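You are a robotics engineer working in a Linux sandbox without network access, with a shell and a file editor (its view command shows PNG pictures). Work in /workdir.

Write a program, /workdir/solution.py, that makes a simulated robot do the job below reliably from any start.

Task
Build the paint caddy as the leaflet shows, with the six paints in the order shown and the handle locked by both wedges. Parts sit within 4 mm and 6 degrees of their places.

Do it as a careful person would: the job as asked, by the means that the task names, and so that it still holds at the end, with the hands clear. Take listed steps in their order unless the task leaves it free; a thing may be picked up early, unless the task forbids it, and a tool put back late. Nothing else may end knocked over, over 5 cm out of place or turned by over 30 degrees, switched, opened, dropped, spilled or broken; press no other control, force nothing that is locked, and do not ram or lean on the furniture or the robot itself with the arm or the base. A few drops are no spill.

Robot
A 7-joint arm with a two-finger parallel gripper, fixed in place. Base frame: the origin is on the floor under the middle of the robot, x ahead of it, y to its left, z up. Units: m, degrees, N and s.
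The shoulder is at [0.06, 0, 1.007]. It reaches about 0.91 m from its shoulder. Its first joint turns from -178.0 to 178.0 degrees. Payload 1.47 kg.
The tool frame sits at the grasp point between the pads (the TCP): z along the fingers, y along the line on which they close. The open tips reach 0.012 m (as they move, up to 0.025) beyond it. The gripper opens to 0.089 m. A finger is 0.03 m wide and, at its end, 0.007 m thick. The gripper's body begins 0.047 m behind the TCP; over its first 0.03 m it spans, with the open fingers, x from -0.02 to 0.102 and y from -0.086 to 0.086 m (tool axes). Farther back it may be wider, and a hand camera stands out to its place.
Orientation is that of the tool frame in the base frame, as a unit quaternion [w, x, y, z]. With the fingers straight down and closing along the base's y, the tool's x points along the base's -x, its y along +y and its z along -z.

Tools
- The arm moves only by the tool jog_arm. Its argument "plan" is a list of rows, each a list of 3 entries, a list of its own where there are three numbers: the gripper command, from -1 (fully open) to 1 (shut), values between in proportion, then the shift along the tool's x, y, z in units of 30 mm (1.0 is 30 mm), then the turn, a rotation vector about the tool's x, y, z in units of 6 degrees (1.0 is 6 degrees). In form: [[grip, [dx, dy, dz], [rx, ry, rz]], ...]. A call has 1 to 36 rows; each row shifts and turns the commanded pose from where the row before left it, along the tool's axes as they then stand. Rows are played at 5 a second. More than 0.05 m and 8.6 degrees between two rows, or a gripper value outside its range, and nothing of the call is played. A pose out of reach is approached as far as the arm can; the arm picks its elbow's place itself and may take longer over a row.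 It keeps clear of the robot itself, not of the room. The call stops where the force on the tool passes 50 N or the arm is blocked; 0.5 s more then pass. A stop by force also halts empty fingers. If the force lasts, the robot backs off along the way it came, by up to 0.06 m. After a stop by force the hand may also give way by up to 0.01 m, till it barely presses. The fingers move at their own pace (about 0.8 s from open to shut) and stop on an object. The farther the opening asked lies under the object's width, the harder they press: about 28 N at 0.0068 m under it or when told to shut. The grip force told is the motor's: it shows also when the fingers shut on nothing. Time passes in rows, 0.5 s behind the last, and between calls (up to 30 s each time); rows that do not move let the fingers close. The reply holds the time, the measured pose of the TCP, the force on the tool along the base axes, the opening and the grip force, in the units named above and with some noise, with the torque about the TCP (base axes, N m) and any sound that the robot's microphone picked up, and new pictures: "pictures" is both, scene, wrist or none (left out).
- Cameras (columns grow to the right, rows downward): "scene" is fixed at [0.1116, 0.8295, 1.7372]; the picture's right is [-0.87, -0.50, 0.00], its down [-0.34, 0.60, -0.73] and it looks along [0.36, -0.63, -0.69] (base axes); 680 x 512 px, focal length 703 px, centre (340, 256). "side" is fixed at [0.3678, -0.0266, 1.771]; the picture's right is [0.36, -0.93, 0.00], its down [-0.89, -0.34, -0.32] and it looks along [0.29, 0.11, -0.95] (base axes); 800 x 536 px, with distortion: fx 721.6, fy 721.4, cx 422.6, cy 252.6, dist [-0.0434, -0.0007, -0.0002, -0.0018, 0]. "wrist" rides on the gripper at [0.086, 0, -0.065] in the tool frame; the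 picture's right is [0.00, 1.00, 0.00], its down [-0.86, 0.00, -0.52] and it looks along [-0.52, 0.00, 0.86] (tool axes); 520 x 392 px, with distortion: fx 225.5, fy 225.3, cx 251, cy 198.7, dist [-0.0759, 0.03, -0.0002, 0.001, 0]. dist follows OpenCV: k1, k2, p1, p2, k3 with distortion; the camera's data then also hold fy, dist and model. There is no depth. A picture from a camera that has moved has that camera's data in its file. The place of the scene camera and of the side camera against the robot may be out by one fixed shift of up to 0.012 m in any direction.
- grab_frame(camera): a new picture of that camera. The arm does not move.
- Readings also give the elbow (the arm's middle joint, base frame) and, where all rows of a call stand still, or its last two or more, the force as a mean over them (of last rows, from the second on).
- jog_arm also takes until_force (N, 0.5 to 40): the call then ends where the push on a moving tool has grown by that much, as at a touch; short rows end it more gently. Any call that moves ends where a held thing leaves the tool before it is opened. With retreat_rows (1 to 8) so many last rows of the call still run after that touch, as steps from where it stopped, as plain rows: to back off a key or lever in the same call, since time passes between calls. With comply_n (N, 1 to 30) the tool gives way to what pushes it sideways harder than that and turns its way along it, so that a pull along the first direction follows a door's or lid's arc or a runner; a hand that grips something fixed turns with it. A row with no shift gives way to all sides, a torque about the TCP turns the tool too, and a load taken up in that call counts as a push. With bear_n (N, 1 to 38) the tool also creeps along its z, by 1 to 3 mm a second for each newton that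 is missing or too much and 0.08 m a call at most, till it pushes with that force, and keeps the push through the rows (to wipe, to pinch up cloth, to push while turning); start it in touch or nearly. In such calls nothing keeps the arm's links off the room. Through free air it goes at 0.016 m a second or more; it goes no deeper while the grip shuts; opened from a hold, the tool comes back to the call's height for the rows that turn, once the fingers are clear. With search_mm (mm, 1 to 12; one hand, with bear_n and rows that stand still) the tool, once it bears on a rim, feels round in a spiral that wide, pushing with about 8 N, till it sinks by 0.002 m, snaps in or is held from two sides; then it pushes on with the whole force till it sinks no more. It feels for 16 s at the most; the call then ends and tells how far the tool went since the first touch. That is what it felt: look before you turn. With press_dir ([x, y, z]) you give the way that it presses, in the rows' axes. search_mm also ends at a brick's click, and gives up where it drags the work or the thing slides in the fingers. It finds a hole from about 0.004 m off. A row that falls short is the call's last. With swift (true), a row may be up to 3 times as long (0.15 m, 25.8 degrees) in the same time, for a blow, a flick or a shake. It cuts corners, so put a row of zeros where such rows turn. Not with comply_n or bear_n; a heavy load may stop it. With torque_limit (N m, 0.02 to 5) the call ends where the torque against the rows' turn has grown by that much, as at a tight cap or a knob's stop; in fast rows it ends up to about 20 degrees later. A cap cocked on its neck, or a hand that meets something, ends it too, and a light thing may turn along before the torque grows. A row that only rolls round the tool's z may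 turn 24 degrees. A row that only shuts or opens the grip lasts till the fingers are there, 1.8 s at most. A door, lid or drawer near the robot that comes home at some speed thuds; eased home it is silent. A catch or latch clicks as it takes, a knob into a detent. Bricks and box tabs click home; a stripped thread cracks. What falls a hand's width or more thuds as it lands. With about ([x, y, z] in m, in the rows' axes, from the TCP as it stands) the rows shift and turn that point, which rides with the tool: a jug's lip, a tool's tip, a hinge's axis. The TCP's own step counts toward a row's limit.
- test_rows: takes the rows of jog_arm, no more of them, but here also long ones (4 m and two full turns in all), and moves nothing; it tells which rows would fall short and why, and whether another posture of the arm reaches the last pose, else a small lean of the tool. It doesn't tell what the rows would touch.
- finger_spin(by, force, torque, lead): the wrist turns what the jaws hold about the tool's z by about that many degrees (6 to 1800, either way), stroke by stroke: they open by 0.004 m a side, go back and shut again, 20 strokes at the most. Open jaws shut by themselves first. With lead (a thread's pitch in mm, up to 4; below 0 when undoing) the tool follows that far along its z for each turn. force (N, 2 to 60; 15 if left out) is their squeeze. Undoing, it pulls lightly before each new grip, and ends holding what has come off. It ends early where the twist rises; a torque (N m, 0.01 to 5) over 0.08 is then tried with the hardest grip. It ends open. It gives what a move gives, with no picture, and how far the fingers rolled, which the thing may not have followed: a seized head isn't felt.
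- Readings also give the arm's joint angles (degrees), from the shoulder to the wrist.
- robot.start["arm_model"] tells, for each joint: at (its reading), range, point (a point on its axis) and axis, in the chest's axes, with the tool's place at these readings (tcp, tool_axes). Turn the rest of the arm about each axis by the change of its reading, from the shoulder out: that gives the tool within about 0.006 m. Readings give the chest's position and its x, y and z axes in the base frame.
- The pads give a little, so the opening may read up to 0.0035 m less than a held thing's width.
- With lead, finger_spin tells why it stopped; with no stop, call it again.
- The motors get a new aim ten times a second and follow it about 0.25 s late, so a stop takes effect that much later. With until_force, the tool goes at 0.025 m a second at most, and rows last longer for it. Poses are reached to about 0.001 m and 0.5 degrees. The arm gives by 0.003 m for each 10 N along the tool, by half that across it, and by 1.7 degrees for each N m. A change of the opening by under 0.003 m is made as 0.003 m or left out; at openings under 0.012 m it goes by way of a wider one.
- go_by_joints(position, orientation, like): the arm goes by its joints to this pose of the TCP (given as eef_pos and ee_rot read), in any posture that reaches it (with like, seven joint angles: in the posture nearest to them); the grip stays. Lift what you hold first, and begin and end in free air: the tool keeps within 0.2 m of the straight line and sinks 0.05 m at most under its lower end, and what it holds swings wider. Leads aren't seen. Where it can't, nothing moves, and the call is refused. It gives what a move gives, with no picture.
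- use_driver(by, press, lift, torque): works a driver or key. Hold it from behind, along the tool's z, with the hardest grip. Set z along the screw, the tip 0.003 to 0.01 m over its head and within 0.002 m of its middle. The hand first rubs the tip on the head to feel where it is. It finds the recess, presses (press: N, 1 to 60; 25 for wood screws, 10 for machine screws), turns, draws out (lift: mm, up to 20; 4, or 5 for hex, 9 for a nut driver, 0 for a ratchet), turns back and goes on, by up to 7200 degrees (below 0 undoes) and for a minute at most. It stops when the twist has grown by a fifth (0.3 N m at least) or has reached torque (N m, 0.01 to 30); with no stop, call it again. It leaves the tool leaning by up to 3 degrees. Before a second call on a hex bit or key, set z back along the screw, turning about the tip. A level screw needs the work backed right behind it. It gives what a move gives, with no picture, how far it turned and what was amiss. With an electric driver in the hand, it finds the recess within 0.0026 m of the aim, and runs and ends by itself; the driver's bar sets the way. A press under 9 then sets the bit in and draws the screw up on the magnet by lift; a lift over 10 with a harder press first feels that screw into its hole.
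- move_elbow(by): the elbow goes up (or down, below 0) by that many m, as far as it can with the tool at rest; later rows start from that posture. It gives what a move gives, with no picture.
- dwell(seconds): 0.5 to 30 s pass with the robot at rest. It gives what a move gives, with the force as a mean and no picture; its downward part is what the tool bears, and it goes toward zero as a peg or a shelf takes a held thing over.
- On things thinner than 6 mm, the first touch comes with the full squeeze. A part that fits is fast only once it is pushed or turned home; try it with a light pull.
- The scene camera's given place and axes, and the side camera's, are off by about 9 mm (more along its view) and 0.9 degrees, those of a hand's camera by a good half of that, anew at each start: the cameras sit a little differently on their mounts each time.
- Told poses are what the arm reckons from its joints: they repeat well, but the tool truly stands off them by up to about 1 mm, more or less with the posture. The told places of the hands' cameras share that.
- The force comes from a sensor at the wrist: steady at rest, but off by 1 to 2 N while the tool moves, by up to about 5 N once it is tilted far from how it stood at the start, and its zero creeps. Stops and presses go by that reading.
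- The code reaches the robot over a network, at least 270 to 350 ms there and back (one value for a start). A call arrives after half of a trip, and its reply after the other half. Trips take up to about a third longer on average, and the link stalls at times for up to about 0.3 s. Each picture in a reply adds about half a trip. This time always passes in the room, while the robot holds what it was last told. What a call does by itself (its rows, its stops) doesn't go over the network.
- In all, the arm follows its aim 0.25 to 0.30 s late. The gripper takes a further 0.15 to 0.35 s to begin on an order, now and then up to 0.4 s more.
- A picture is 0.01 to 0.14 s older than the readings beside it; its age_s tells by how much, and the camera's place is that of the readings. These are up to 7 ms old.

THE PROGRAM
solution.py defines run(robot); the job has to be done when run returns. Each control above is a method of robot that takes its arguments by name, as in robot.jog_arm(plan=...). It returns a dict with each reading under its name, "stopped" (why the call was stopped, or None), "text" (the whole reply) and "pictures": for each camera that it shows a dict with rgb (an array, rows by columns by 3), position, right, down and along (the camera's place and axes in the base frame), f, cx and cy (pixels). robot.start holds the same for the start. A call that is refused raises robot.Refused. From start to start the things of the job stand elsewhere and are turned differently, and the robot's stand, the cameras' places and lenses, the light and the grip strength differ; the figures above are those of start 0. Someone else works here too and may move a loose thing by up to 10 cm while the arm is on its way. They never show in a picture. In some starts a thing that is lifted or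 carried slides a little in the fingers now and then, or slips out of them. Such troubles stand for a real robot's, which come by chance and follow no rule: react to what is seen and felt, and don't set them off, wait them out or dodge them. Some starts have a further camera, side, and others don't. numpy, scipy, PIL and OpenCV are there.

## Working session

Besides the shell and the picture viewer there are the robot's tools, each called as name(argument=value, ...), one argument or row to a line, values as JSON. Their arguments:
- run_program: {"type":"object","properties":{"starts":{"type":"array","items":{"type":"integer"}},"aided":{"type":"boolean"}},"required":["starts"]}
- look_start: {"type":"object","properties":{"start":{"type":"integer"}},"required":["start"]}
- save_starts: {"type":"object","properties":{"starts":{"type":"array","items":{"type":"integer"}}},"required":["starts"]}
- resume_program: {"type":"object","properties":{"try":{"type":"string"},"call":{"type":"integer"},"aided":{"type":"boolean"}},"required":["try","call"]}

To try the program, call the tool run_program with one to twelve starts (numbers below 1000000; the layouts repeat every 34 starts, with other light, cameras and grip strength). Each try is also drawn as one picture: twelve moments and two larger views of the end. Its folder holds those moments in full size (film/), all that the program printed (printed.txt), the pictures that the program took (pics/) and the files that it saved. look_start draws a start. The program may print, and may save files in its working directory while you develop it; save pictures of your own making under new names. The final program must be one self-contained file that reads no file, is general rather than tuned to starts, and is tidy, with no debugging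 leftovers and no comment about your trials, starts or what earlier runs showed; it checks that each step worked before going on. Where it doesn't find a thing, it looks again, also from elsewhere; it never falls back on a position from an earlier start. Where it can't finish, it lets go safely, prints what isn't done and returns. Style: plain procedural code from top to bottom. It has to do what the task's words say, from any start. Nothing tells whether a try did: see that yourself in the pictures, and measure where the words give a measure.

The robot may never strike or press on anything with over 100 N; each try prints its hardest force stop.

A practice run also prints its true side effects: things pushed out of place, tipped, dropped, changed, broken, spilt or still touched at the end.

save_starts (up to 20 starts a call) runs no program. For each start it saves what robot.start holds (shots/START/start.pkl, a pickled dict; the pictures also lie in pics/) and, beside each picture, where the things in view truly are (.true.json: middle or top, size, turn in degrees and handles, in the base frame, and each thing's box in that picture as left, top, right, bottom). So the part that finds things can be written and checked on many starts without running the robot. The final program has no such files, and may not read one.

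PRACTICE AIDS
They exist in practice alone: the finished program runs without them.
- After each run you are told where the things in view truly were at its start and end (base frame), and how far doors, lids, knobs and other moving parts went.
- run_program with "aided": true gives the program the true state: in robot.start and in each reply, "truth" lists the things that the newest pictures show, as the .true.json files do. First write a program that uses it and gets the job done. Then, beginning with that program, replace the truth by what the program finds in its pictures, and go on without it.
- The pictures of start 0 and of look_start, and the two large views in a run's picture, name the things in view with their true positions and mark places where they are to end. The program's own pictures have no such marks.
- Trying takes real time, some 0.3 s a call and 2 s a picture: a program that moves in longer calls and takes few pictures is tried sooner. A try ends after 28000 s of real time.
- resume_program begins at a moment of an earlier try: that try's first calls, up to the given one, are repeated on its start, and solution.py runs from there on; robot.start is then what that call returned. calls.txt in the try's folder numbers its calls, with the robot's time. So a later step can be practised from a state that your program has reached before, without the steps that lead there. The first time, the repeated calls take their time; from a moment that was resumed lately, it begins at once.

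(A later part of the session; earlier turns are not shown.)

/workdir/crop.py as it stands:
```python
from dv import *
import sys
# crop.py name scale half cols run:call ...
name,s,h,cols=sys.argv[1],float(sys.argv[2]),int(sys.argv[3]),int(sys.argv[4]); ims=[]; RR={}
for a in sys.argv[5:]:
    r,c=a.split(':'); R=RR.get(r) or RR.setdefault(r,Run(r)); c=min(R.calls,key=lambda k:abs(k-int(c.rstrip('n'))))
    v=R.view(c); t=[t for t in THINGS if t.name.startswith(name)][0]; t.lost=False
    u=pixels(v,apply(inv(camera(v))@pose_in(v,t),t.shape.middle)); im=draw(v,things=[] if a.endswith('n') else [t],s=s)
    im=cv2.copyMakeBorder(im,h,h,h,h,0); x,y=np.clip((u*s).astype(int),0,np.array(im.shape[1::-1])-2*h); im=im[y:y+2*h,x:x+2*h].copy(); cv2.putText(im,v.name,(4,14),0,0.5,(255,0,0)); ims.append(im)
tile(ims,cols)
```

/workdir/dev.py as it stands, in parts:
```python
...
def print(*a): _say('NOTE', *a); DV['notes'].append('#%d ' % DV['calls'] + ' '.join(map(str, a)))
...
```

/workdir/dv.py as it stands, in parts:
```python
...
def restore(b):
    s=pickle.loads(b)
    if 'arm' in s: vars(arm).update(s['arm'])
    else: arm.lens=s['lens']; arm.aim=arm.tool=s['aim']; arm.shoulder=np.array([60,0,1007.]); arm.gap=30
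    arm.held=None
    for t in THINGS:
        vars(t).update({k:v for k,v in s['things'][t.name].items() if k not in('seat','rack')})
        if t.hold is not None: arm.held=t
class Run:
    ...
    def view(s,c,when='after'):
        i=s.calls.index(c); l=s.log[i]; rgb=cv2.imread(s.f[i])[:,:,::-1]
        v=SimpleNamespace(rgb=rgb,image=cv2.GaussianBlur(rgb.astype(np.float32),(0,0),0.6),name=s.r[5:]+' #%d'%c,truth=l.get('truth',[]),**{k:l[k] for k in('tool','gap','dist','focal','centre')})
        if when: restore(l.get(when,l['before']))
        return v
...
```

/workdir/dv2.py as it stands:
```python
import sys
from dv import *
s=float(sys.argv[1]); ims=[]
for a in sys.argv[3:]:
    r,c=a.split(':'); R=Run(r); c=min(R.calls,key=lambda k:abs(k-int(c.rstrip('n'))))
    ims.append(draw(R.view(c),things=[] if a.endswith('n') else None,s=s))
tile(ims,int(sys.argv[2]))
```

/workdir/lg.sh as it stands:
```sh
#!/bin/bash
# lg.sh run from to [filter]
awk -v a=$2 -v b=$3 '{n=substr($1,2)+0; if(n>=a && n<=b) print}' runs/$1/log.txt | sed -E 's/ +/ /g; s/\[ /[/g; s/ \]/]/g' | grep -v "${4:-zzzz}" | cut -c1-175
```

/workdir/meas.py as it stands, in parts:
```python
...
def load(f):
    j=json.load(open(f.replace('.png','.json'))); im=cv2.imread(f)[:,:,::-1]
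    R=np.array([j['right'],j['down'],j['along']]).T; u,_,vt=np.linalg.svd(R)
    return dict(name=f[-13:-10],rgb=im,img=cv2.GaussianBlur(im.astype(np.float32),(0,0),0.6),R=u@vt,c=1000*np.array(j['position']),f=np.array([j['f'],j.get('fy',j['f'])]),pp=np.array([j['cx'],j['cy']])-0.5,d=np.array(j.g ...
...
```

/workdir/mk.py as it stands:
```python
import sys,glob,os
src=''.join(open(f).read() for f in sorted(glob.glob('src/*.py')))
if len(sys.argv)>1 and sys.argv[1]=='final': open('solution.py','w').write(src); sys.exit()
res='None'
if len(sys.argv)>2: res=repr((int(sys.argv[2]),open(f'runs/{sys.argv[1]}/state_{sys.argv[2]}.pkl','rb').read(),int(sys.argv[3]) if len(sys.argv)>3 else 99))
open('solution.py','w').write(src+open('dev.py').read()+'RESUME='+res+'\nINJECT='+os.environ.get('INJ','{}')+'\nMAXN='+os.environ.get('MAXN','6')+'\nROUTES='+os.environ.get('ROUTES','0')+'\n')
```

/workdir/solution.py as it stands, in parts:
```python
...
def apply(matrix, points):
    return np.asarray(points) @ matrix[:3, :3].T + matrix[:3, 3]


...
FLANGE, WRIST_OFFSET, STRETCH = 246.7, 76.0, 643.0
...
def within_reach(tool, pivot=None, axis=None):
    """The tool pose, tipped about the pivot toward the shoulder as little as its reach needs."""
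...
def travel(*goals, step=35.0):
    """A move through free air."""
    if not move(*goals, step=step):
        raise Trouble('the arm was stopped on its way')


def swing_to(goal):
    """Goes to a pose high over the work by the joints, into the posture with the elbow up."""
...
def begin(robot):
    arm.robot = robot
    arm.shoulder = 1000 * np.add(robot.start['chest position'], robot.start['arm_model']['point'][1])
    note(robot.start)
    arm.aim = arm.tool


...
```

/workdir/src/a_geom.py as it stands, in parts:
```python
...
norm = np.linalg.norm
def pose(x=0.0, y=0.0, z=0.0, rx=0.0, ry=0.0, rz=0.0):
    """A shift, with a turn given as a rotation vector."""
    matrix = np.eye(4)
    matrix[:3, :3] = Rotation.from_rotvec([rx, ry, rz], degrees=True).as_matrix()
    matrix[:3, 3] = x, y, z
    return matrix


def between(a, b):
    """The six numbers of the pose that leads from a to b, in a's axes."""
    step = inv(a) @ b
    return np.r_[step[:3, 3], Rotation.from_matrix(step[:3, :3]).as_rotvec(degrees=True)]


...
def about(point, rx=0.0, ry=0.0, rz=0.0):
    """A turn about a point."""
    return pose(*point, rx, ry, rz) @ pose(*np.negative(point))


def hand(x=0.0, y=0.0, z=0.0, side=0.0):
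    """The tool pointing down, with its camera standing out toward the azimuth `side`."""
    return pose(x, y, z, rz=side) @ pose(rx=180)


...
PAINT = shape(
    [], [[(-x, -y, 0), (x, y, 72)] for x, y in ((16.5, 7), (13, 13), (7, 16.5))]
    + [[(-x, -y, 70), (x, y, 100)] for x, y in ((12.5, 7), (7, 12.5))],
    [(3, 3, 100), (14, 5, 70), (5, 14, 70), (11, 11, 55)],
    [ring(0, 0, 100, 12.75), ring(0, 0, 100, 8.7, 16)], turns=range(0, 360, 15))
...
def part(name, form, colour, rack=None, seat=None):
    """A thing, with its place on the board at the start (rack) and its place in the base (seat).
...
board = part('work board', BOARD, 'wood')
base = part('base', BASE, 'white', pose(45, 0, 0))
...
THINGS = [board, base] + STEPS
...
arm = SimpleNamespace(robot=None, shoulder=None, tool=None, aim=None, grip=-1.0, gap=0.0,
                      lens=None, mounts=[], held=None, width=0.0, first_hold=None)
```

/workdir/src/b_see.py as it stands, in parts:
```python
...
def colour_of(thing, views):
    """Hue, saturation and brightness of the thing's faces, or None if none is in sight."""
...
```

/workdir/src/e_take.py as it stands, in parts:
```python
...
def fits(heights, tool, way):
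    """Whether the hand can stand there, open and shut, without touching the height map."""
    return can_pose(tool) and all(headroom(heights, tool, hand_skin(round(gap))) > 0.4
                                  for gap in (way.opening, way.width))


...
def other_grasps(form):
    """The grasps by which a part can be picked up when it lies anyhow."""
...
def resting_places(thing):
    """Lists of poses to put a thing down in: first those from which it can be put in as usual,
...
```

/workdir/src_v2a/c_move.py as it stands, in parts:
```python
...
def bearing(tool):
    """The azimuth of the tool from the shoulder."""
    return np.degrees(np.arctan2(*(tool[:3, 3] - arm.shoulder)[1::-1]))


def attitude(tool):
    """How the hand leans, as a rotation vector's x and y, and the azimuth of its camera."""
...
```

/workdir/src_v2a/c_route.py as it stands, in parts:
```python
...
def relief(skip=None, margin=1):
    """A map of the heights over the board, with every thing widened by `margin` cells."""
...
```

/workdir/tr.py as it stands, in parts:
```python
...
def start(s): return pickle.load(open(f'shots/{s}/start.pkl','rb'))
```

```bash
cd /workdir && cat > t11.py <<'E'
from dv import *
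import sys
restore(open(f'runs/{sys.argv[1]}/state_{sys.argv[2]}.pkl','rb').read())
thing=[t for t in THINGS if t.name.startswith(sys.argv[3])][0]; thing.lost=False
for t in THINGS: print(t.name, between(board.pose,t.pose), t.lost, t.done)
tight, roomy, with_it, ways = relief(thing, 1), relief(thing, 4), relief(), []
n=0
for way in other_grasps(thing.shape):
    tool = thing.pose @ way.slack @ way.tool
    if tool[2,2]<-0.1:
        n+=1
        a,b=fits(tight, tool, way), fits(with_it, tool @ pose(z=-45), way)
        if a and b: ways.append((way,tool))
print(n,len(ways))
for w,t in ways[:30]: print(between(np.eye(4),w.tool), w.width, attitude(t))
for pl in resting_places(thing): print(len(pl), [between(board.pose,p).round() for p in pl[:8]])
E
python t11.py 023_start13 225 blue; python t11.py 023_start28 137 deck
```

```text
work board [ 0.  0.  0.  0.  0. -0.] False False
base [45.6  -0.18  0.03 -0.    0.   -0.01] False False
front side [-1.29 -0.36  8.71 -0.   -0.   -0.03] False True
back side [92.49 -0.14  8.56 -0.    0.    0.08] False True
divider [45.45 -0.76  8.72 -0.   -0.    0.  ] False True
deck [45.09 -0.41 60.04  0.    0.    0.09] False True
green paint [67.45 53.94  9.12 -0.   -0.    3.53] False True
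blue paint [ -46.39 -160.93   19.77  -60.74  -78.35  -67.69] False False
purple paint [-104.72 -255.06    0.15   -0.     -0.      0.  ] False False
red paint [ -34.86 -325.05    0.02    0.      0.      0.  ] False False
orange paint [-104.76 -185.15    0.19    0.      0.     -0.  ] False False
yellow paint [ -34.71 -255.1     0.05   -0.      0.     -0.  ] False False
handle [-95.13  -0.11  10.09  -0.01  -0.     0.02] False False
left wedge [-89.71 289.83   1.87  -0.01  -0.    -0.29] False False
right wedge [-89.65 214.7    1.96  -0.01  -0.    -0.54] False False
608 0
8 [array([ -45., -154.,    0.,    0.,    0.,   -0.]), array([ -60., -154.,    0.,    0.,    0.,   -0.]), array([ -60., -140.,    0.,    0.,    0.,   -0.]), array([ -45., -140.,    0.,    0.,    0.,   -0.]), array([ -30., -154.,    0.,    0.,    0.,   -0.]), array([ -60., -196.,    0.,    0.,    0.,   -0.]), array([ -30., -182.,    0.,    0.,    0.,   -0.]), array([ -45., -196.,    0.,    0.,    0.,   -0.])]
8 [array([ -45., -154.,   17.,   69.,   69.,   69.]), array([ -45., -168.,   17.,    0.,  127.,  127.]), array([ -75., -154.,   17.,   69.,   69.,   69.]), array([ -60., -182.,   16.,   69.,   69.,   69.]), array([ -45., -140.,   17.,   69.,   69.,   69.]), array([ -45., -182.,   16.,    0.,  127.,  127.]), array([ -60., -126.,   17.,   90.,   -0.,   -0.]), array([ -75., -126.,   17.,   69.,   69.,   69.])]
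work board [ 0.  0.  0. -0. -0.  0.] False False
base [45.47  0.08  0.18  0.   -0.    0.2 ] False False
front side [-1.39 -0.34  9.12  0.   -0.    0.44] False True
back side [92.66  0.23  9.21  0.    0.    0.15] False True
divider [45.64  0.43  9.21  0.   -0.    0.05] False True
deck [  36.29 -157.92   71.46   48.7     0.76    1.82] False False
green paint [-105.02 -324.7     0.1    -0.      0.     -0.  ] False False
blue paint [ -35.13 -185.02    0.13   -0.      0.      0.  ] False False
purple paint [-105.08 -254.89    0.03   -0.     -0.      0.  ] False False
red paint [ -35.06 -324.57    0.23   -0.      0.     -0.  ] False False
orange paint [-105.07 -184.93    0.15   -0.      0.      0.  ] False False
yellow paint [ -35.08 -254.9     0.05   -0.     -0.      0.  ] False False
handle [-95.23   0.12  10.07  -0.01  -0.01   0.  ] False False
left wedge [-89.87 289.83   1.79  -0.01  -0.01  -0.19] False False
right wedge [-89.66 214.89   2.06  -0.01  -0.01  -0.39] False False
76 0
1 [array([  78., -255.,   10.,   -0.,   -0.,    0.])]
8 [array([  30., -154.,   95.,    0.,  127.,  127.]), array([  45., -154.,   95.,    0.,  127.,  127.]), array([  15., -140.,   95.,   90.,   -0.,    0.]), array([   0., -154.,   95.,    0.,  127.,  127.]), array([  15., -182.,   95.,   69.,  -69.,  -69.]), array([  45., -140.,   95.,   90.,   -0.,    0.]), array([  -0., -182.,   95.,   69.,  -69.,  -69.]), array([  15., -126.,   95.,    0.,  127.,  127.])]
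```

```bash
cd /workdir && python dv2.py 1 3 023_start13:222 023_start13:220 023_start28:134 023_start28:130 023_start33:140 023_start33:144
```

```text
(no output)
```

View /workdir/pics/a.png

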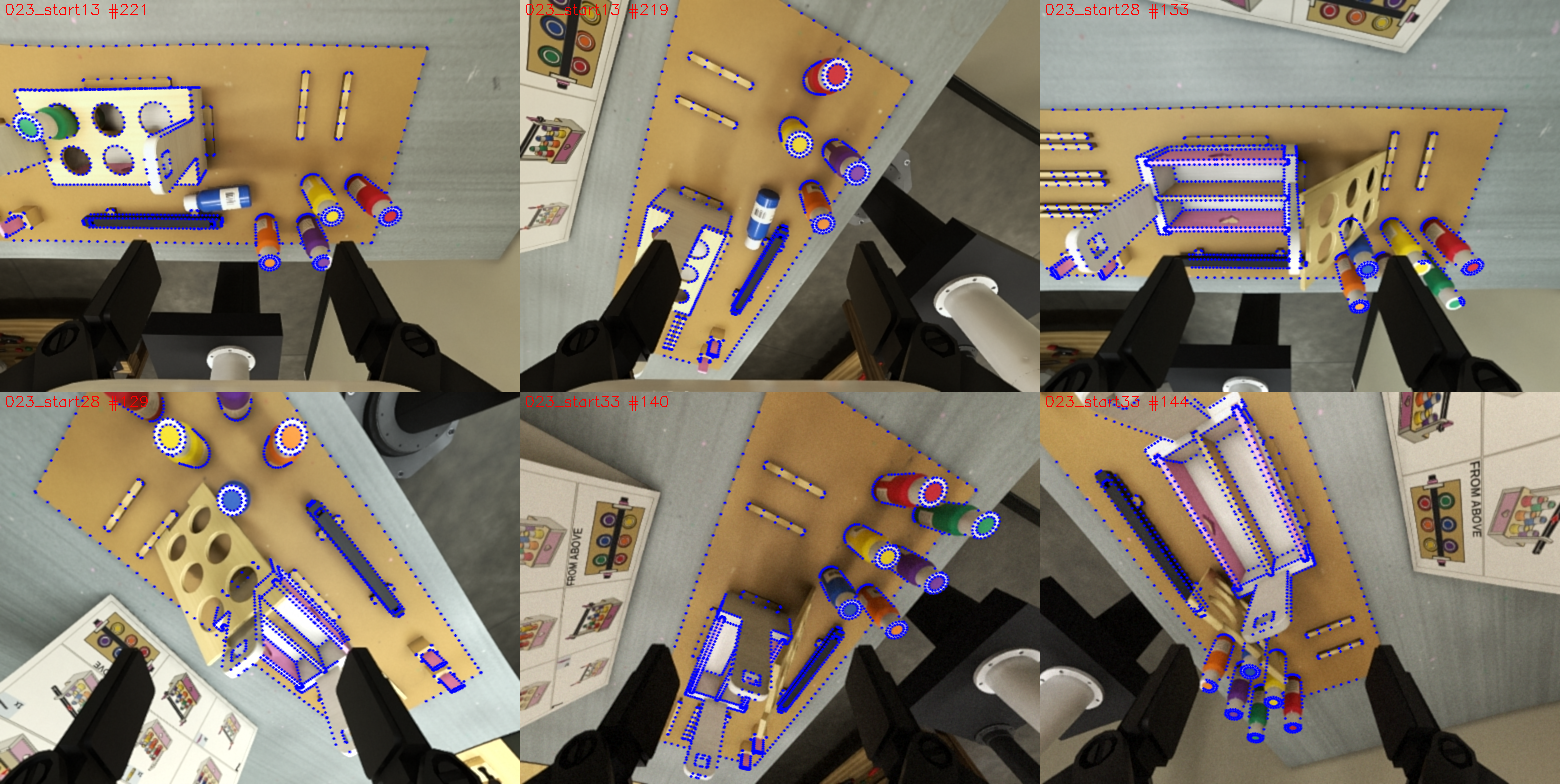

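```bash
cd /workdir && ./lg.sh 023_start32 426 450 "fit base\|fit deck" | head -30; echo; ./lg.sh 023_start3 418 440 "fit base\|fit deck"| head -30; echo; grep -h "truth" runs/023_start32/log.txt | grep -i "handle" | head -5;  grep -h "truth" runs/023_start3/log.txt | grep -i "handle" | head -5
```

```text
#427 t1117 truth sealed yellow paint [-22.32 -54.21 59.57] 50.0 0
#427 t1117 fit yellow paint [0.82 -0.06 -0.09 -0.06 -0.15 -0.] sup 0.95 [-22.35 -54.17 8.86 -0.06 -0.15 -0.14]
#427 t1117 fit yellow paint [-0.23 0.14 -0.01 -0. -0. 0.] sup 0.98 [-22.59 -54.04 8.94 -0. 0. -0.14]
#427 t1117 --- step
#427 t1117 ===== handle
#427 t1117 --- step
#427 t1117 TAKE handle tool [0. -25. 18. 127.28 -127.28 -0.] w 18 36 slack 0.0 att [-0. 0. -89.98]
#433 t1129 fit handle [-0.31 -0. -0. -0. -0. 0.16] sup 0.07 [-141.18 0.18 9.95 -0. 0. 0.05]
#433 t1129 fit handle [-0.01 0. -0. -0. -0. -0.] sup 0.07 [-141.19 0.18 9.95 -0. 0. 0.05]
#433 t1129 fit handle [0.08 -0. -0.01 -0. -0. 0.19] sup 0.09 [-148.48 2.3 9.93 -0. 0. -1.93]
#433 t1129 fit handle [0.06 0.41 -0.02 -0. -0. -0.06] sup 0.09 [-148.41 2.71 9.91 -0. 0. -1.99]
#433 t1129 NOTE handle: it is not where it was
#433 t1129 --- step
#448 t1158 fit work board [0.25 -0.16 0.03 -0. 0. 0.04] sup 0.93 [-45.55 -0.22 -0.02 -0. 0. -0.08]
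#448 t1158 SPOT handle True 10s sup 0.86
#448 t1158 SETTLED mid [-130.26 0.7 12.79] rot [-3.45 -1.9 -15.62] slant 4 height None
#448 t1158 --- step
#448 t1158 TAKE handle tool [0. 0. 26.02 127.28 127.28 0.] w 18 34 slack 0.0 att [-3.66 -1.42 74.6]

#419 t1115 truth sealed yellow paint [-25.64 -53.36 59.47] -70.0 0
#419 t1115 fit yellow paint [-1.03 -0.82 -0.77 0.05 -0.18 -0.] sup 0.98 [-24.14 -54.13 8.15 0.05 -0.18 0.01]
#419 t1115 fit yellow paint [-0.37 0.39 -0.03 -0. 0. -0.] sup 0.98 [-24.51 -53.74 8.89 -0. -0. 0.01]
#419 t1115 --- step
#419 t1115 ===== handle
#419 t1115 --- step
#419 t1115 TAKE handle tool [0. -25. 18. 127.28 -127.28 -0.] w 18 36 slack 0.0 att [-0. -0. -90.1]
#425 t1127 fit handle [-0.02 0. -0.02 0. 0. -0.06] sup 0.22 [-141.2 -0.6 9.9 -0. -0. -0.31]
#425 t1127 fit handle [0.28 0.21 0.01 -0. 0. 0.21] sup 0.24 [-140.92 -0.39 9.91 -0. -0. -0.1]
#425 t1127 fit handle [0.32 0. -0.01 -0. 0. 0.04] sup 0.29 [-142.26 -0.58 9.91 -0. -0. 1.79]
#425 t1127 fit handle [0. 0.12 -0.01 0. 0. -0.] sup 0.28 [-142.26 -0.47 9.9 -0. -0. 1.78]
#425 t1127 NOTE handle: it is not where it was
#425 t1127 --- step
#440 t1156 fit work board [0.37 0.18 0.16 0. -0. 0.02] sup 0.94 [-45.64 -0.73 0.08 0. -0. -0.24]
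#440 t1156 SPOT handle True 14s sup 0.88
#440 t1156 SETTLED mid [-149.02 -1.05 16.09] rot [-7.85 -0.3 -173.83] slant 5 height None
#440 t1156 --- step
#440 t1156 TAKE handle tool [0. 0. 21.52 127.28 127.28 0.] w 18 34 slack 0.0 att [-0.48 5.14 -83.97]

#350 t923    truth caddy handle [-130.76    0.71   12.68] -106.0 3
#526 t1350    truth handle wedge [-81.26 218.35  27.57] -91.0 0
#558 t1433    truth caddy handle [  0.17  -0.27 156.42] -89.0 0
#558 t1433    truth handle wedge [ -1.49  98.74 165.43] -90.0 0
#574 t1468    truth handle wedge [-141.49  108.37   27.39] -88.0 0
#238 t647    truth caddy handle [-149.1    -0.74   16.56] -84.0 0
#577 t1475    truth handle wedge [ -0.48  99.52 165.29] -90.0 0
#601 t1549    truth handle wedge [ -1.23 -99.46 165.48] -90.0 0
```

```bash
cd /workdir && ./lg.sh 023_start32 98 125 "fit base" | head -30; echo; ./lg.sh 023_start31 408 445 "fit base\|fit deck" | head -30; echo; ./lg.sh 023_start29 552 575 "fit base\|fit deck" | head -30
```

```text
#98 t260 truth caddy side [47.08 -1.08 34.49] -90.0 0
#98 t260 fit back side [-0.38 -0.06 2.13 0.26 -0.26 -0.21] sup 0.78 [46.87 -0.01 11.05 0.26 -0.26 -0.15]
#98 t260 fit back side [-0.06 0. 0.02 0. -0. -0.05] sup 0.78 [46.81 -0.01 8.94 0. -0. -0.2]
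#98 t260 fit back side [0. -0.11 0.03 0. -0. -0.] sup 0.78 [46.81 -0.12 8.98 0. -0. -0.2]
#98 t260 --- step
#98 t260 ===== divider
#98 t260 --- step
#98 t260 TAKE divider tool [0. -23. 44. 127.28 127.28 0.] w 6 26 slack 0.0 att [0. -0. 90.06]
#104 t271 fit divider [-0.45 0. 0.07 -0. -0. -0.04] sup 0.76 [65.12 255.14 -0.01 0. -0. -0.12]
#104 t271 fit divider [0. -0.07 0.02 -0. -0. -0.] sup 0.76 [65.12 255.06 0.01 0. -0. -0.12]
#104 t271 fit divider [0.27 -0. -0.16 0. -0. -0.05] sup 0.75 [65.13 254.44 -0.24 0. -0. -0.13]
#104 t271 fit divider [0.01 0.05 -0.07 0. -0. -0.] sup 0.75 [65.14 254.49 -0.31 0. -0. -0.13]
#106 t279 move ok [65.87 232.46 44.36 0.13 0.12 90.02] err [0.4 0.8 -0.35 0.16 0. -0.14] F [-0.5, 0.3, 0.2] [-0.03, -0.08, 0.0]
#107 t280 fit divider [0.24 0. -0.02 -0. 0. 0.46] sup 0.50 [65.35 255.06 -0.1 0. 0. 0.34]
#107 t280 fit divider [-0. -0. 0.01 0. 0. 0.01] sup 0.49 [65.35 255.06 -0.09 0. 0. 0.35]
#107 t280 fit divider [0.25 0. -0.03 0. 0. 0.47] sup 0.46 [65.36 252.26 -0.11 0. 0. 0.35]
#107 t280 fit divider [0. -0. -0.04 -0. 0. -0.] sup 0.46 [65.36 252.26 -0.16 0. 0. 0.35]
#107 t280 NOTE divider: the hand does not get round it
#107 t280 --- step
#122 t310 fit work board [-0.24 -0.27 0.08 0. -0. -0.05] sup 0.91 [-45.13 0.08 -0. 0. -0. -0.12]
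#122 t310 SPOT divider True 8s sup 0.91
#122 t310 fit divider [-0.39 0. -0.05 -0. -0. -0.] sup 0.91 [65.65 254.95 -0.25 0. 0. -0.09]
#122 t310 fit divider [0. 0.06 -0.03 -0. -0. -0.] sup 0.91 [65.65 255.01 -0.28 0. 0. -0.09]
#122 t310 SETTLED mid [65.65 255.01 24.82] rot [0. 0. -0.09] slant 0 height 0
#122 t310 --- step
#122 t310 TAKE divider tool [0. -23. 44. 127.28 127.28 0.] w 6 26 slack 0.0 att [-0. 0. 90.09]

#412 t1075 truth caddy handle [-86.23 -179.12 6.26] -89.0 0
#422 t1095 fit work board [0.03 0.03 -0.01 -0. -0. -0.] sup 0.97 [-45.73 -1.08 -0.08 -0. -0. 0.11]
#422 t1095 SPOT handle True 8s sup 0.90
#422 t1095 fit handle [-0.07 -0. 0.7 0. -0. -0.01] sup 0.89 [-86.91 -178.18 0.81 0. -0. -178.83]
#422 t1095 fit handle [-0. 0.01 0.2 0. -0. 0.] sup 0.90 [-86.9 -178.19 1.01 -0. -0. -178.83]
#422 t1095 SETTLED mid [-86.9 -178.19 7.01] rot [-0. -0. -178.83] slant 0 height 0.1455888412009252
#422 t1095 --- step
#422 t1095 TAKE handle tool [0. 0. 26.02 127.28 127.28 0.] w 18 34 slack 0.0 att [-0. 0. -88.79]
#426 t1116 fit handle [0.44 0. 0.32 0. -0. 0.03] sup 0.94 [-87.34 -178.19 0.42 0. -0. -178.8]
#426 t1116 fit handle [-0. 0.11 0.17 0. -0. -0.01] sup 0.98 [-87.33 -178.3 0.6 0. -0. -178.81]
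#426 t1116 fit handle [-0.25 -0. 0.39 -0. -0. -0.01] sup 0.91 [-87.35 -178.88 0.5 0. -0. -178.84]
#426 t1116 fit handle [0. -0.05 0.15 0. -0. -0.] sup 0.98 [-87.36 -178.33 0.65 0. -0. -178.84]
#428 t1122 move ok [-87.12 -178.04 25.7 0.13 0.13 -88.9] err [-0.25 -0.22 0.92 0. -0.17 0.09] F [0.1, -0.2, -0.1] [-0.02, 0.04, 0.01]
#429 t1123 truth caddy handle [-153.03 -206.8 6.3] -90.0 0
#429 t1123 fit handle [0. 0. 0. -0. 0. 0.] sup 0.00 [-87.33 -178.3 0.11 0. -0. -178.81]
#429 t1123 fit handle [0. 0. 0. -0. 0. 0.] sup 0.00 [-87.33 -178.3 0.11 0. -0. -178.81]
#429 t1123 fit handle [0.32 -0.01 -0. 0. 0. 1.76] sup 0.11 [-79.96 -185.99 0.11 0. -0. -179.05]
#429 t1123 fit handle [0.02 -0. -0. 0. 0. 0.14] sup 0.11 [-79.98 -185.99 0.11 0. -0. -178.91]
#429 t1123 NOTE handle: the hand does not get round it
#429 t1123 --- step
#444 t1154 fit work board [0.11 -0.04 -0.02 -0. 0. -0.02] sup 0.97 [-45.92 0.05 -0.06 -0. -0. -0.06]
#444 t1154 SPOT handle True 10s sup 0.97
#444 t1154 fit handle [-0.14 -0. 0.22 0. -0. 0.02] sup 0.97 [-153.09 -207.01 0.35 -0. -0. -0.17]
#444 t1154 fit handle [0.02 0.01 0.08 0. -0. -0.] sup 0.97 [-153.07 -207. 0.43 -0. -0. -0.17]
#444 t1154 SETTLED mid [-153.07 -207. 6.43] rot [-0. -0. -0.17] slant 0 height 0
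#444 t1154 --- step
#444 t1154 TAKE handle tool [0. 0. 26.02 127.28 127.28 0.] w 18 34 slack 0.0 att [-0. 0. 89.91]

#554 t1453 truth caddy handle [-0.25 0.71 156.85] -90.0 0
#554 t1453 fit handle [0.79 0.51 2.06 0.11 0.04 -0.19] sup 0.82 [0.21 -0.6 152.15 0.11 0.04 -0.12]
#554 t1453 fit handle [0.03 -0. 0.1 -0. 0. -0.1] sup 0.84 [0.24 -0.6 150.19 -0. -0. -0.22]
#554 t1453 fit handle [-0. -0.07 0.09 -0. 0. 0.] sup 0.83 [0.24 -0.66 150.28 -0. -0. -0.22]
#554 t1453 --- step
#554 t1453 ===== left wedge
#554 t1453 --- step
#554 t1453 TAKE left wedge tool [0. 0. 64.5 180. 0. 0.] w 6 24 slack 0.0 att [-0. -0. -0.03]
#558 t1460 truth lanyard peg [-56.81 718.5 24.12] -90.0 0
#558 t1460 fit left wedge [1.16 -0.5 -0.05 -0. -0. 2.61] sup 0.70 [-133.44 291.46 2.04 -0. -0. 2.11]
#558 t1460 fit left wedge [1.19 0.13 -0.04 -0. -0. 0.71] sup 0.70 [-133.41 291.43 2.05 -0. -0. 2.22]
#560 t1465 move ok [-133.27 291.39 66.25 0.12 0. 1.94] err [0.16 0.07 0.3 0.12 0. 0.17] F [1.3, 0.0, -0.5] [0.02, 0.19, -0.02]
#561 t1466 fit left wedge [0.52 0.21 -0.05 -0. 0. 1.56] sup 0.46 [-132.93 291.69 2.05 -0. -0. 3.67]
#561 t1466 fit left wedge [2. -0.81 -0.01 -0. 0. -0.58] sup 0.21 [-138.35 298.48 2.08 -0. -0. 1.54]
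#561 t1466 NOTE left wedge: the hand does not get round it
#561 t1466 --- step
```

```bash
cd /workdir && ./lg.sh 023_start25 1 30 "fit base" | head -24; ./lg.sh 023_start25 57 116 "fit base" | head -40; sed -n '108,113p' runs/023_start25/calls.txt | cut -c1-300
```

```text
#21 t56 fit bottle [-0.55 -0.71 0.19 -0. -0. 0.] sup 0.89 [-80.04 -184.87 -0.1 -0.01 0. -0.04]
#21 t56 fit bottle [-0.06 -0.12 0.23 -0. -0. 0.] sup 0.83 [-150.05 -254.78 -0.05 -0.01 0. -0.04]
#21 t56 fit bottle [-0.53 -0.12 0.09 -0. 0. -0.] sup 0.75 [-80.02 -254.78 -0.19 -0.01 0. -0.04]
#21 t56 fit bottle [-0.16 -0.47 0.13 0. -0. -0.] sup 0.89 [-150.16 -184.63 -0.15 -0.01 0. -0.04]
#21 t56 fit bottle [-0.29 0.41 0.21 -0. 0. 0.] sup 0.77 [-150.27 -324.75 -0.05 -0.01 0. -0.04]
#21 t56 fit bottle [0.6 0.16 0.21 -0. 0. -0.] sup 0.79 [-80.39 -324.99 -0.06 -0.01 0. -0.04]
#21 t56 fit bottle [1.99 0.21 0.12 -0. -0. -0.] sup 0.24 [-7. -243.95 -0.16 -0.01 0. -0.04]
#21 t56 fit bottle [-1.26 0.85 -0.14 -0. 0. -0.] sup 0.25 [25.75 -204.31 -0.44 -0.01 0. -0.04]
#57 t151 move ok [-86.53 216.08 62.04 0.13 -0.12 89.93] err [-0.04 -0.56 0.36 0. -0. 0.07] F [0.2, 0.1, 0.3] [0.0, 0.06, 0.01]
#57 t151 NOTE front side: injected drop
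#57 t151 --- step
#62 t163 truth caddy side [-82.65 226.89 3.34] -90.0 90
#72 t182 fit work board [-0.31 -0.41 -0.01 0. -0. 0.02] sup 0.92 [-45.47 -0.09 -0.37 0. -0. 0.01]
#72 t182 SPOT front side True 12s sup 0.84
#72 t182 SETTLED mid [-82.19 227.44 4.18] rot [-128.53 0.03 125.96] slant 91 height None
#72 t182 --- step
#72 t182 TAKE front side tool [-25.83 49.42 25.1 58.63 83.74 83.74] w 50 64 slack 0.0 att [-19.99 -1.07 -90.33]
#76 t202 fit front side [0.68 0.25 -0.27 0.19 -0.98 0.05] sup 0.89 [-56.8 227.17 4.01 -127.37 0.29 126.99]
#78 t208 move ok [-82.07 177.11 28.91 -15.59 -15.86 -89.16] err [0.41 -0.11 1.09 0.06 -0. -0.09] F [0.1, 0.6, -0.2] [-0.09, 0.01, -0.01]
#79 t209 fit front side [-0.1 -0.49 0.01 -0.13 0.53 0.12] sup 0.84 [-56.81 227.66 4.11 128.03 -0.27 -126.47]
#81 t213 shut 50.4 24.9 [-0.3, 0.3, -0.1]
#82 t215 move ok [-57.12 231.1 18.34 -128.21 0.18 126.32] err [0.15 0.27 0.73 0.14 0.05 0.05] F [0.0, 0.3, -0.7] [-0.08, 0.01, -0.01]
#82 t215 PUT front side [-26. 0. 63. -127.28 -0. 127.28] att [-20.13 0.03 -90.09]
#82 t215 ROUTE 0s 45 [-57 232 23 126] [-62 201 23 126] [-71 171 50 126] [-89 141 78 126] [-89 111 49 126] [-86 81 45 126] [-68 54 32 -127] [-68 24 32 -127] [-47 3 82 -127] [-2
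#84 t234 move ok [-26.36 0.21 79.66 -126.89 0.3 127.51] err [-1.05 0.42 1.92 -0.34 0.06 0.1] F [-0.1, 0.7, -0.6] [-0.12, 0.01, 0.0]
#85 t238 move STOP [-26.44 0.25 64.16 -126.95 0.19 127.39] err [-0.31 0.52 -0.08 -0.26 -0.02 0.11] F [-0.3, 0.6, 0.3] [-0.07, -0.01, 0.0]
#87 t242 --- step
#92 t251 truth caddy side [-50.79 -0.14 63.61] -90.0 90
#102 t271 fit work board [0.07 0.46 0.05 0. -0. -0.03] sup 0.85 [-44.92 0.29 -0.06 0. -0. -0.03]
#102 t271 SPOT front side True 8s sup 0.79
#102 t271 SETTLED mid [-51.5 0.18 63.65] rot [-0.28 -89.28 -0.07] slant 89 height None
#102 t271 --- step
#102 t271 TAKE front side tool [0. 0. 53.04 127.28 -127.28 -0.] w 6 54.0 slack 20.0 att [-0.41 -69.28 -90.2]
#107 t292 fit front side [0.07 0.02 0.14 -0.08 -0.79 -0.26] sup 0.76 [-26.54 0.1 63.41 -0.14 -90.07 -0.34]
#109 t297 move ok [-107.84 0.65 262.62 45.03 -45.5 -81.78] err [-0.56 -160.61 -91.47 -12.01 0.17 -0.2] F [-0.3, -0.3, 1.0] [0.03, 0.11, 0.04]
#110 t298 fit front side [0.08 -0.1 0.01 -0.05 -0.17 -0.07] sup 0.71 [-26.55 0. 63.49 -0.12 -90.24 -0.44]
#112 t302 shut 0.0 16.8 [-0.5, -0.5, 0.7]
#113 t304 NOTE front side: the fingers have missed it
#113 t304 --- step
108 293.5 s jog_arm
109 297.2 s jog_arm
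110 298.3 s jog_arm
111 300.3 s jog_arm
112 302.4 s jog_arm
113 304.1 s jog_arm
```

```bash
cd /workdir && ls shots | head -3; python - <<'E'
import pickle,glob,numpy as np
s=pickle.load(open(sorted(glob.glob('shots/*/start.pkl'))[0],'rb'))
for k,v in s['arm_model'].items(): print(k,np.round(v,3).tolist() if k!='note' else v)
E
cat > t12.py <<'E'
from dv import *
R=Run('023_start25')
for c in R.calls:
    if 105<c<112:
        v=R.view(c); print(c, between(np.eye(4),v.tool), attitude(v.tool), 'aim', between(np.eye(4),arm.aim))
print(arm.shoulder, base.pose[:3,3])
views=[R.view(c,None) for c in R.calls if c<=21]
R.view(21)
for t in paints: print(t.name,t.lost,between(board.pose,t.pose), colour_of(t,views))
E
python t12.py; sed -n 1,12p runs/023_start25/log.txt | tail -4 | cut -c1-200; ./lg.sh 023_start25 22 56 | grep -v "fit bottle" | head
```

```text
0
1
10
at [81.75, -59.38, -47.35, 123.23, -40.34, 102.09, -137.19]
range [[-175.0, 175.0], [-116.0, 118.0], [-175.0, 175.0], [-3.0, 181.0], [-175.0, 175.0], [-95.0, 178.0], [-175.0, 175.0]]
point [[0.06, 0.0, 0.0], [0.06, 0.0, 0.0], [0.024, -0.25, 0.149], [0.065, -0.237, 0.18], [0.336, -0.055, 0.309], [0.336, -0.055, 0.309], [0.391, -0.003, 0.212]]
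axis [[0.0, 0.0, 1.0], [-0.99, 0.143, 0.0], [-0.123, -0.852, 0.509], [-0.617, 0.468, 0.633], [0.718, 0.664, 0.208], [-0.679, 0.734, -0.0], [-0.001, -0.001, -1.0]]
107 [ 499.1   160.8  1033.1   -91.9    92.44  -51.24] [ -0.37 -57.98 -90.34] aim [499.74 160.76 943.76 -88.06  88.48 -54.97]
110 [ 534.    160.8  1011.3   -91.84   92.45  -51.37] [ -0.47 -58.04 -90.38] aim [549.73 160.58 920.17 -87.64  88.29 -55.2 ]
[  60.     0.  1007.3] [642.06 159.93 748.58]
green paint False [-105.04 -325.17    0.23   -0.      0.      0.  ] (np.float64(133.3060830965562), np.float32(0.51447374), np.float32(0.57410103))
blue paint False [ -34.91 -185.24    0.2    -0.     -0.      0.  ] (np.float64(223.2291114858203), np.float32(0.5407583), np.float32(0.5704342))
purple paint True [ 0.  0.  0.  0.  0. -0.] (np.float64(36.54439847059376), np.float32(0.20787442), np.float32(0.97324383))
red paint False [ -35.16 -325.36    0.22   -0.      0.     -0.  ] (np.float64(3.5390638529305276), np.float32(0.75302637), np.float32(0.77351105))
orange paint False [-105.02 -185.05    0.15    0.     -0.     -0.  ] (np.float64(23.675317445287412), np.float32(0.8294004), np.float32(0.85711074))
yellow paint False [ -34.84 -255.15    0.1    -0.      0.     -0.  ] (np.float64(45.85165773672346), np.float32(0.81321055), np.float32(0.9089731))
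#34 t85   fit work board [-0.1  -0.    0.01  0.   -0.   -0.03] sup 0.88 [-45.1    0.34  -0.31  -0.01   0.    -0.07]
#34 t85   fit base [ 0.03  0.01  0.4   0.   -0.   -0.08] sup 0.85 board 0.88
#34 t85   SPOT purple paint False 9s 
#46 t118   fit work board [ 0.05  0.11  0.05  0.   -0.   -0.03] sup 0.89 [-44.99   0.38  -0.35   0.    -0.     0.01]
#34 t85 fit work board [-0.1 -0. 0.01 0. -0. -0.03] sup 0.88 [-45.1 0.34 -0.31 -0.01 0. -0.07]
#34 t85 fit base [0.03 0.01 0.4 0. -0. -0.08] sup 0.85 board 0.88
#34 t85 SPOT purple paint False 9s 
#46 t118 fit work board [0.05 0.11 0.05 0. -0. -0.03] sup 0.89 [-44.99 0.38 -0.35 0. -0. 0.01]
#46 t118 fit base [0.13 -0.02 0.36 0. -0. 0.05] sup 0.84 board 0.89
#46 t118 SPOT purple paint True 24s sup 0.53
#46 t118 SETTLED mid [-73.47 -184.98 49.42] rot [-0.08 -7.54 3.59] slant 8 height None
#46 t118 ===== front side
#46 t118 --- step
#46 t118 TAKE front side tool [0. 0. 44. 127.28 127.28 0.] w 6 26 slack 0.0 att [0. -0. 89.91]Traceback (most recent call last):
  File "<stdin>", line 3, in <module>
    return _wrapfunc(a, 'round', decimals=decimals, out=out)
    return _wrapit(obj, method, *args, **kwds)
    result = getattr(arr, method)(*args, **kwds)
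numpy._core._exceptions._UFuncOutputCastingError: Cannot cast ufunc 'multiply' output from dtype('float64') to dtype('bool') with casting rule 'same_kind'
```

```bash
cd /workdir && cat > t12.py <<'E'
from dv import *
import glob
for r in sorted(glob.glob('runs/02[23]*')):
    R=Run(r[5:])
    n=[c for c in R.calls if c<=22][-1]
    views=[R.view(c,None) for c in R.calls if c<=n]
    R.view(n)
    old=[(p.pose,p.lost) for p in paints]
    for p in paints: p.pose=None
    out=[]
    for x in (-35,-105):
        for y in (-185,-255,-325):
            b=part('b',PAINT,None); b.pose=board.pose@pose(x,y); c=colour_of(b,views); out.append((round(c[0]),round(float(c[1]),2)))
    print(r[5:],sorted(out))
E
python t12.py; python crop.py purple 2 90 4 023_start25:13n 023_start25:17n 023_start25:19n 023_start25:21n 2>&1 | tail -1;  python dv2.py 1 3 023_start25:17n 023_start25:19n 023_start25:21n
```

```text
022_start11 [(0, 0.73), (24, 0.81), (50, 0.77), (147, 0.59), (223, 0.63), (280, 0.54)]
022_start13 [(3, 0.73), (25, 0.84), (49, 0.79), (139, 0.57), (222, 0.58), (292, 0.5)]
022_start16 [(26, 0.8), (52, 0.75), (151, 0.63), (223, 0.67), (274, 0.55), (359, 0.71)]
022_start18 [(1, 0.76), (25, 0.84), (50, 0.81), (142, 0.62), (223, 0.63), (287, 0.53)]
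022_start19 [(3, 0.76), (25, 0.85), (48, 0.81), (138, 0.58), (223, 0.6), (292, 0.51)]
022_start20 [(27, 0.79), (55, 0.74), (151, 0.64), (221, 0.68), (272, 0.54), (359, 0.71)]
022_start22 [(2, 0.79), (23, 0.87), (44, 0.84), (136, 0.6), (224, 0.59), (304, 0.53)]
022_start23 [(27, 0.78), (52, 0.74), (149, 0.62), (221, 0.64), (275, 0.52), (360, 0.7)]
022_start24 [(1, 0.74), (23, 0.82), (47, 0.79), (142, 0.54), (225, 0.57), (289, 0.51)]
022_start31 [(2, 0.75), (25, 0.83), (51, 0.8), (146, 0.62), (223, 0.65), (281, 0.55)]
022_start7 [(25, 0.85), (49, 0.79), (149, 0.62), (223, 0.65), (281, 0.55), (359, 0.75)]
022_start9 [(3, 0.75), (24, 0.85), (48, 0.81), (139, 0.57), (223, 0.59), (293, 0.53)]
023_start13 [(3, 0.73), (25, 0.84), (49, 0.8), (139, 0.57), (222, 0.58), (293, 0.5)]
023_start16 [(26, 0.79), (52, 0.75), (151, 0.62), (223, 0.65), (274, 0.54), (359, 0.71)]
023_start19 [(3, 0.76), (25, 0.85), (49, 0.81), (139, 0.58), (223, 0.6), (292, 0.51)]
023_start25 [(5, 0.74), (24, 0.82), (46, 0.79), (133, 0.52), (223, 0.54), (305, 0.48)]
023_start27 [(1, 0.73), (25, 0.81), (50, 0.77), (146, 0.62), (223, 0.62), (282, 0.52)]
023_start28 [(26, 0.82), (51, 0.76), (148, 0.62), (222, 0.63), (279, 0.52), (359, 0.71)]
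023_start29 [(1, 0.73), (26, 0.81), (53, 0.77), (147, 0.62), (222, 0.64), (278, 0.53)]
023_start3 [(2, 0.76), (25, 0.82), (50, 0.81), (142, 0.6), (222, 0.62), (285, 0.52)]
023_start30 [(3, 0.75), (25, 0.84), (48, 0.8), (138, 0.58), (223, 0.57), (296, 0.51)]
023_start31 [(2, 0.75), (25, 0.83), (51, 0.8), (146, 0.62), (222, 0.65), (281, 0.55)]
023_start32 [(2, 0.73), (25, 0.83), (51, 0.77), (142, 0.56), (222, 0.58), (286, 0.49)]
023_start33 [(3, 0.75), (24, 0.83), (48, 0.8), (138, 0.55), (224, 0.58), (293, 0.53)]
ValueError: matmul: Input operand 1 does not have enough dimensions (has 0, gufunc core with signature (n?,k),(k,m?)->(n?,m?) requires 1)
```

View /workdir/pics/a.png

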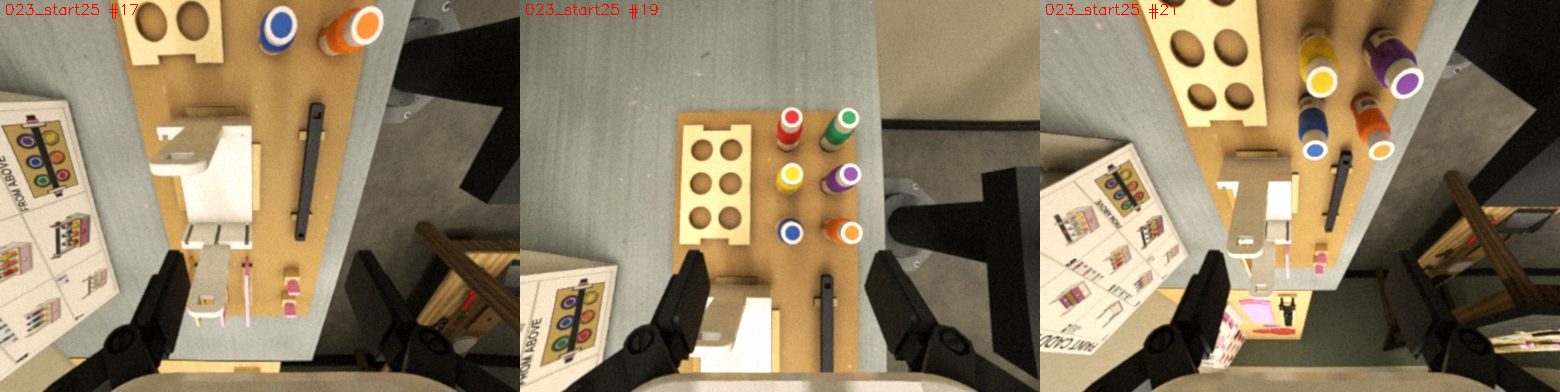

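```bash
cd /workdir && grep -h "SPOT.*True" runs/02[0-3]*/log.txt | sed -E 's/.*SPOT (.*) True.*sup (.*)/\1 \2/' | awk '{k=$(NF-1); a[k]=a[k]" "$NF} END{for(k in a) print k, a[k]}' | cut -c1-600; cat > t13.py <<'E'
from dv import *
s=pickle.load(open('shots/0/start.pkl','rb'));m=s['arm_model']
print({k:(v if k not in('point','axis','at','range') else '') for k,v in m.items()})
P=1000*(np.array(m['point'])+s['chest position']);A=np.array(m['axis']);q0=np.array(m['at']);rg=np.array(m['range'])
T0=np.eye(4);T0[:3,3]=1000*(np.array(m['tcp'])+s['chest position']);T0[:3,:3]=np.array(m['tool_axes']).T
def fk(q):
    T=np.eye(4)
    for p,a,d in zip(P,A,q-q0): T=T@about(p,*(a/norm(a)*d))
    return T@T0
from scipy.optimize import least_squares
def ik(T,like):
    r=least_squares(lambda q:np.r_[between(fk(q),T)*[1,1,1,3,3,3],0.02*(q-like)],np.clip(like,rg[:,0]+1,rg[:,1]-1),bounds=(rg[:,0],rg[:,1]));return r.x,norm(r.fun[:6])
if __name__=='__main__':
  for six in ([499.1,160.8,1033.1,-91.9,92.44,-51.24],[534.,160.8,1011.3,-91.84,92.45,-51.37],[549.73,160.58,920.17,-87.64,88.29,-55.2]):
    T=pose(*six);az=bearing(T);print(ik(T,np.array([az,10,0,100,0,75,az+90])), attitude(T))
  T=pose(560,160,830,ry=-69)@hand(side=-90);print(attitude(T),ik(T,np.array([az,10,0,100,0,75,az+90])))
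E
python t13.py
```

```text
wedge  0.82 0.79 0.78 0.79 0.78 0.77 0.81 0.81 0.80 0.73 0.74
side  0.95 0.92 0.95 0.79 0.91 0.91 0.88 0.94 0.84 0.79 0.78 0.82 0.76 0.79 0.80 0.73 0.86 0.82 0.84 0.88 0.72 0.76 0.74 0.92 0.75 0.77 0.93 0.92 0.87
divider  0.95 0.83 0.86 0.78 0.91 0.87 0.65 0.91
deck  0.96 0.97 0.97 0.97 0.97 0.97 0.96 0.91 0.93 0.92 0.92 0.92 0.91 0.91 0.74 0.75 0.76 0.76 0.56 0.75 0.76 0.61 0.87 0.90 0.91 0.91 0.90 0.90 0.91 0.90 0.47
paint  0.97 0.95 0.96 0.94 0.98 0.93 0.98 0.87 0.88 0.90 0.87 0.87 0.87 0.87 0.53 0.94 0.90 0.95 0.95 0.88 0.93 0.96 0.93 0.95 0.86 0.88
handle  0.88 0.79 0.90 0.88 0.86 0.90 0.97 0.86
{'at': '', 'range': '', 'point': '', 'axis': '', 'slides': [False, False, False, False, False, False, False], 'tcp': [0.3912, -0.0035, 0.0622], 'tool_axes': [[-1.0, 0.0007, 0.0006], [0.0007, 1.0, -0.0008], [-0.0006, -0.0008, -1.0]]}Traceback (most recent call last):
  File "/workdir/t13.py", line 15, in <module>
    T=pose(*six);az=bearing(T);print(ik(T,np.array([az,10,0,100,0,75,az+90])), attitude(T))
                    ~~~~~~~^^^
  File "<string>", line 570, in bearing
TypeError: unsupported operand type(s) for -: 'float' and 'NoneType'
```

```bash
cd /workdir && sed -i 's/^from scipy.optimize import least_squares/arm.shoulder=np.array([60,0,1007.])\nfrom scipy.optimize import least_squares/' t13.py && python t13.py | tail -4
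```

```text
(array([-24.17, -37.2 ,  48.47, 158.14,  -2.89,  -5.1 , 124.93]), np.float64(0.04448257316056514)) [ -0.36 -57.98 -90.34]
(array([-40.16, -31.  ,  63.43, 154.05,   3.91, -11.89, 119.58]), np.float64(0.05305080965212091)) [ -0.47 -58.04 -90.38]
(array([-76.96, -43.84, 100.87, 155.01,   1.44, -37.58, 138.71]), np.float64(0.06759012992671294)) [ -0.44 -64.05 -90.42]
[ -0. -69. -90.] (array([ 47.28,  41.8 , -14.6 , 143.69,  31.67, -67.35, 101.38]), np.float64(0.031453001389063096))
```

```bash
cd /workdir && grep -H "TAKE.*att.*-[5-8][0-9]\.[0-9]* .*" runs/0[12]*/log.txt | awk -F'att' '{split($2,a,/[][ ]+/); if (a[2]^2+a[3]^2>50^2) print substr($1,1,48), $2}' | sed -E 's/ +/ /g' | cut -c6-110 | head -40; python mk.py final; cat >> solution.py <<'E'

def run(robot):
    begin(robot)
    travel(within_reach(pose(z=200 + arm.shoulder[2] - arm.aim[2, 3]) @ arm.aim))
    for x, y in ((560, 160), (510, 0), (560, 0), (600, 0), (640, 60)):
      for side in (-90, 90):
        for lean in (69, 55):
            tool = pose(x, y, 830, ry=-lean) @ hand(side=side)
            top = hand(x - 70, y, 1010, side)
            if lean == 69: swing_to(top)
            ps = [arm.aim, pose(x - 70, y, 1030, ry=-lean) @ hand(side=side), tool @ pose(z=-70), tool]
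            rows = [between(a, b) for a, b in zip(ps, ps[1:])]
            r = robot.test_rows(plan=[[-1, (row[:3] / 30).tolist(), (row[3:] / 6).tolist()] for row in rows])
            back = arm.shoulder - apply(tool, [0, 0, -FLANGE]); axial = back @ tool[:3, 2]
            print(x, y, side, lean, round(np.hypot(axial, norm(back - axial * tool[:3, 2]) - WRIST_OFFSET)), round(norm(back)), r['text'][:330])
E
```

```text
022_start7/log.txt:#102 t280 TAKE back si [ 0.01 -69.47 -89.7 ]
023_start16/log.txt:#191 t497 TAKE divide [ -0.32 -70.39 -90.07]
023_start25/log.txt:#102 t271 TAKE front [ -0.41 -69.28 -90.2 ]
023_start25/log.txt:#129 t339 TAKE front [ -0.39 -68.67 -90.41]
023_start25/log.txt:#156 t411 TAKE front [ -0.41 -68.53 -90.43]
023_start25/log.txt:#183 t482 TAKE front [ -0.35 -68.84 -90.57]
023_start25/log.txt:#210 t552 TAKE front [ -0.49 -72.11 -90.41]
023_start25/log.txt:#237 t622 TAKE front [ -0.46 -68.53 -90.3 ]
023_start25/log.txt:#264 t695 TAKE front [ -0.42 -69.04 -90.3 ]
023_start27/log.txt:#179 t403 TAKE back s [ 0.24 -69.07 -89.49]
023_start29/log.txt:#126 t326 TAKE back s [ -0.38 -70.97 -90.25]
023_start29/log.txt:#153 t394 TAKE back s [ -0.38 -70.36 -89.93]
023_start29/log.txt:#174 t453 TAKE back s [ -0.31 -70.09 -89.99]
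023_start30/log.txt:#112 t336 TAKE front [ -0.09 -69.74 -89.88]
```

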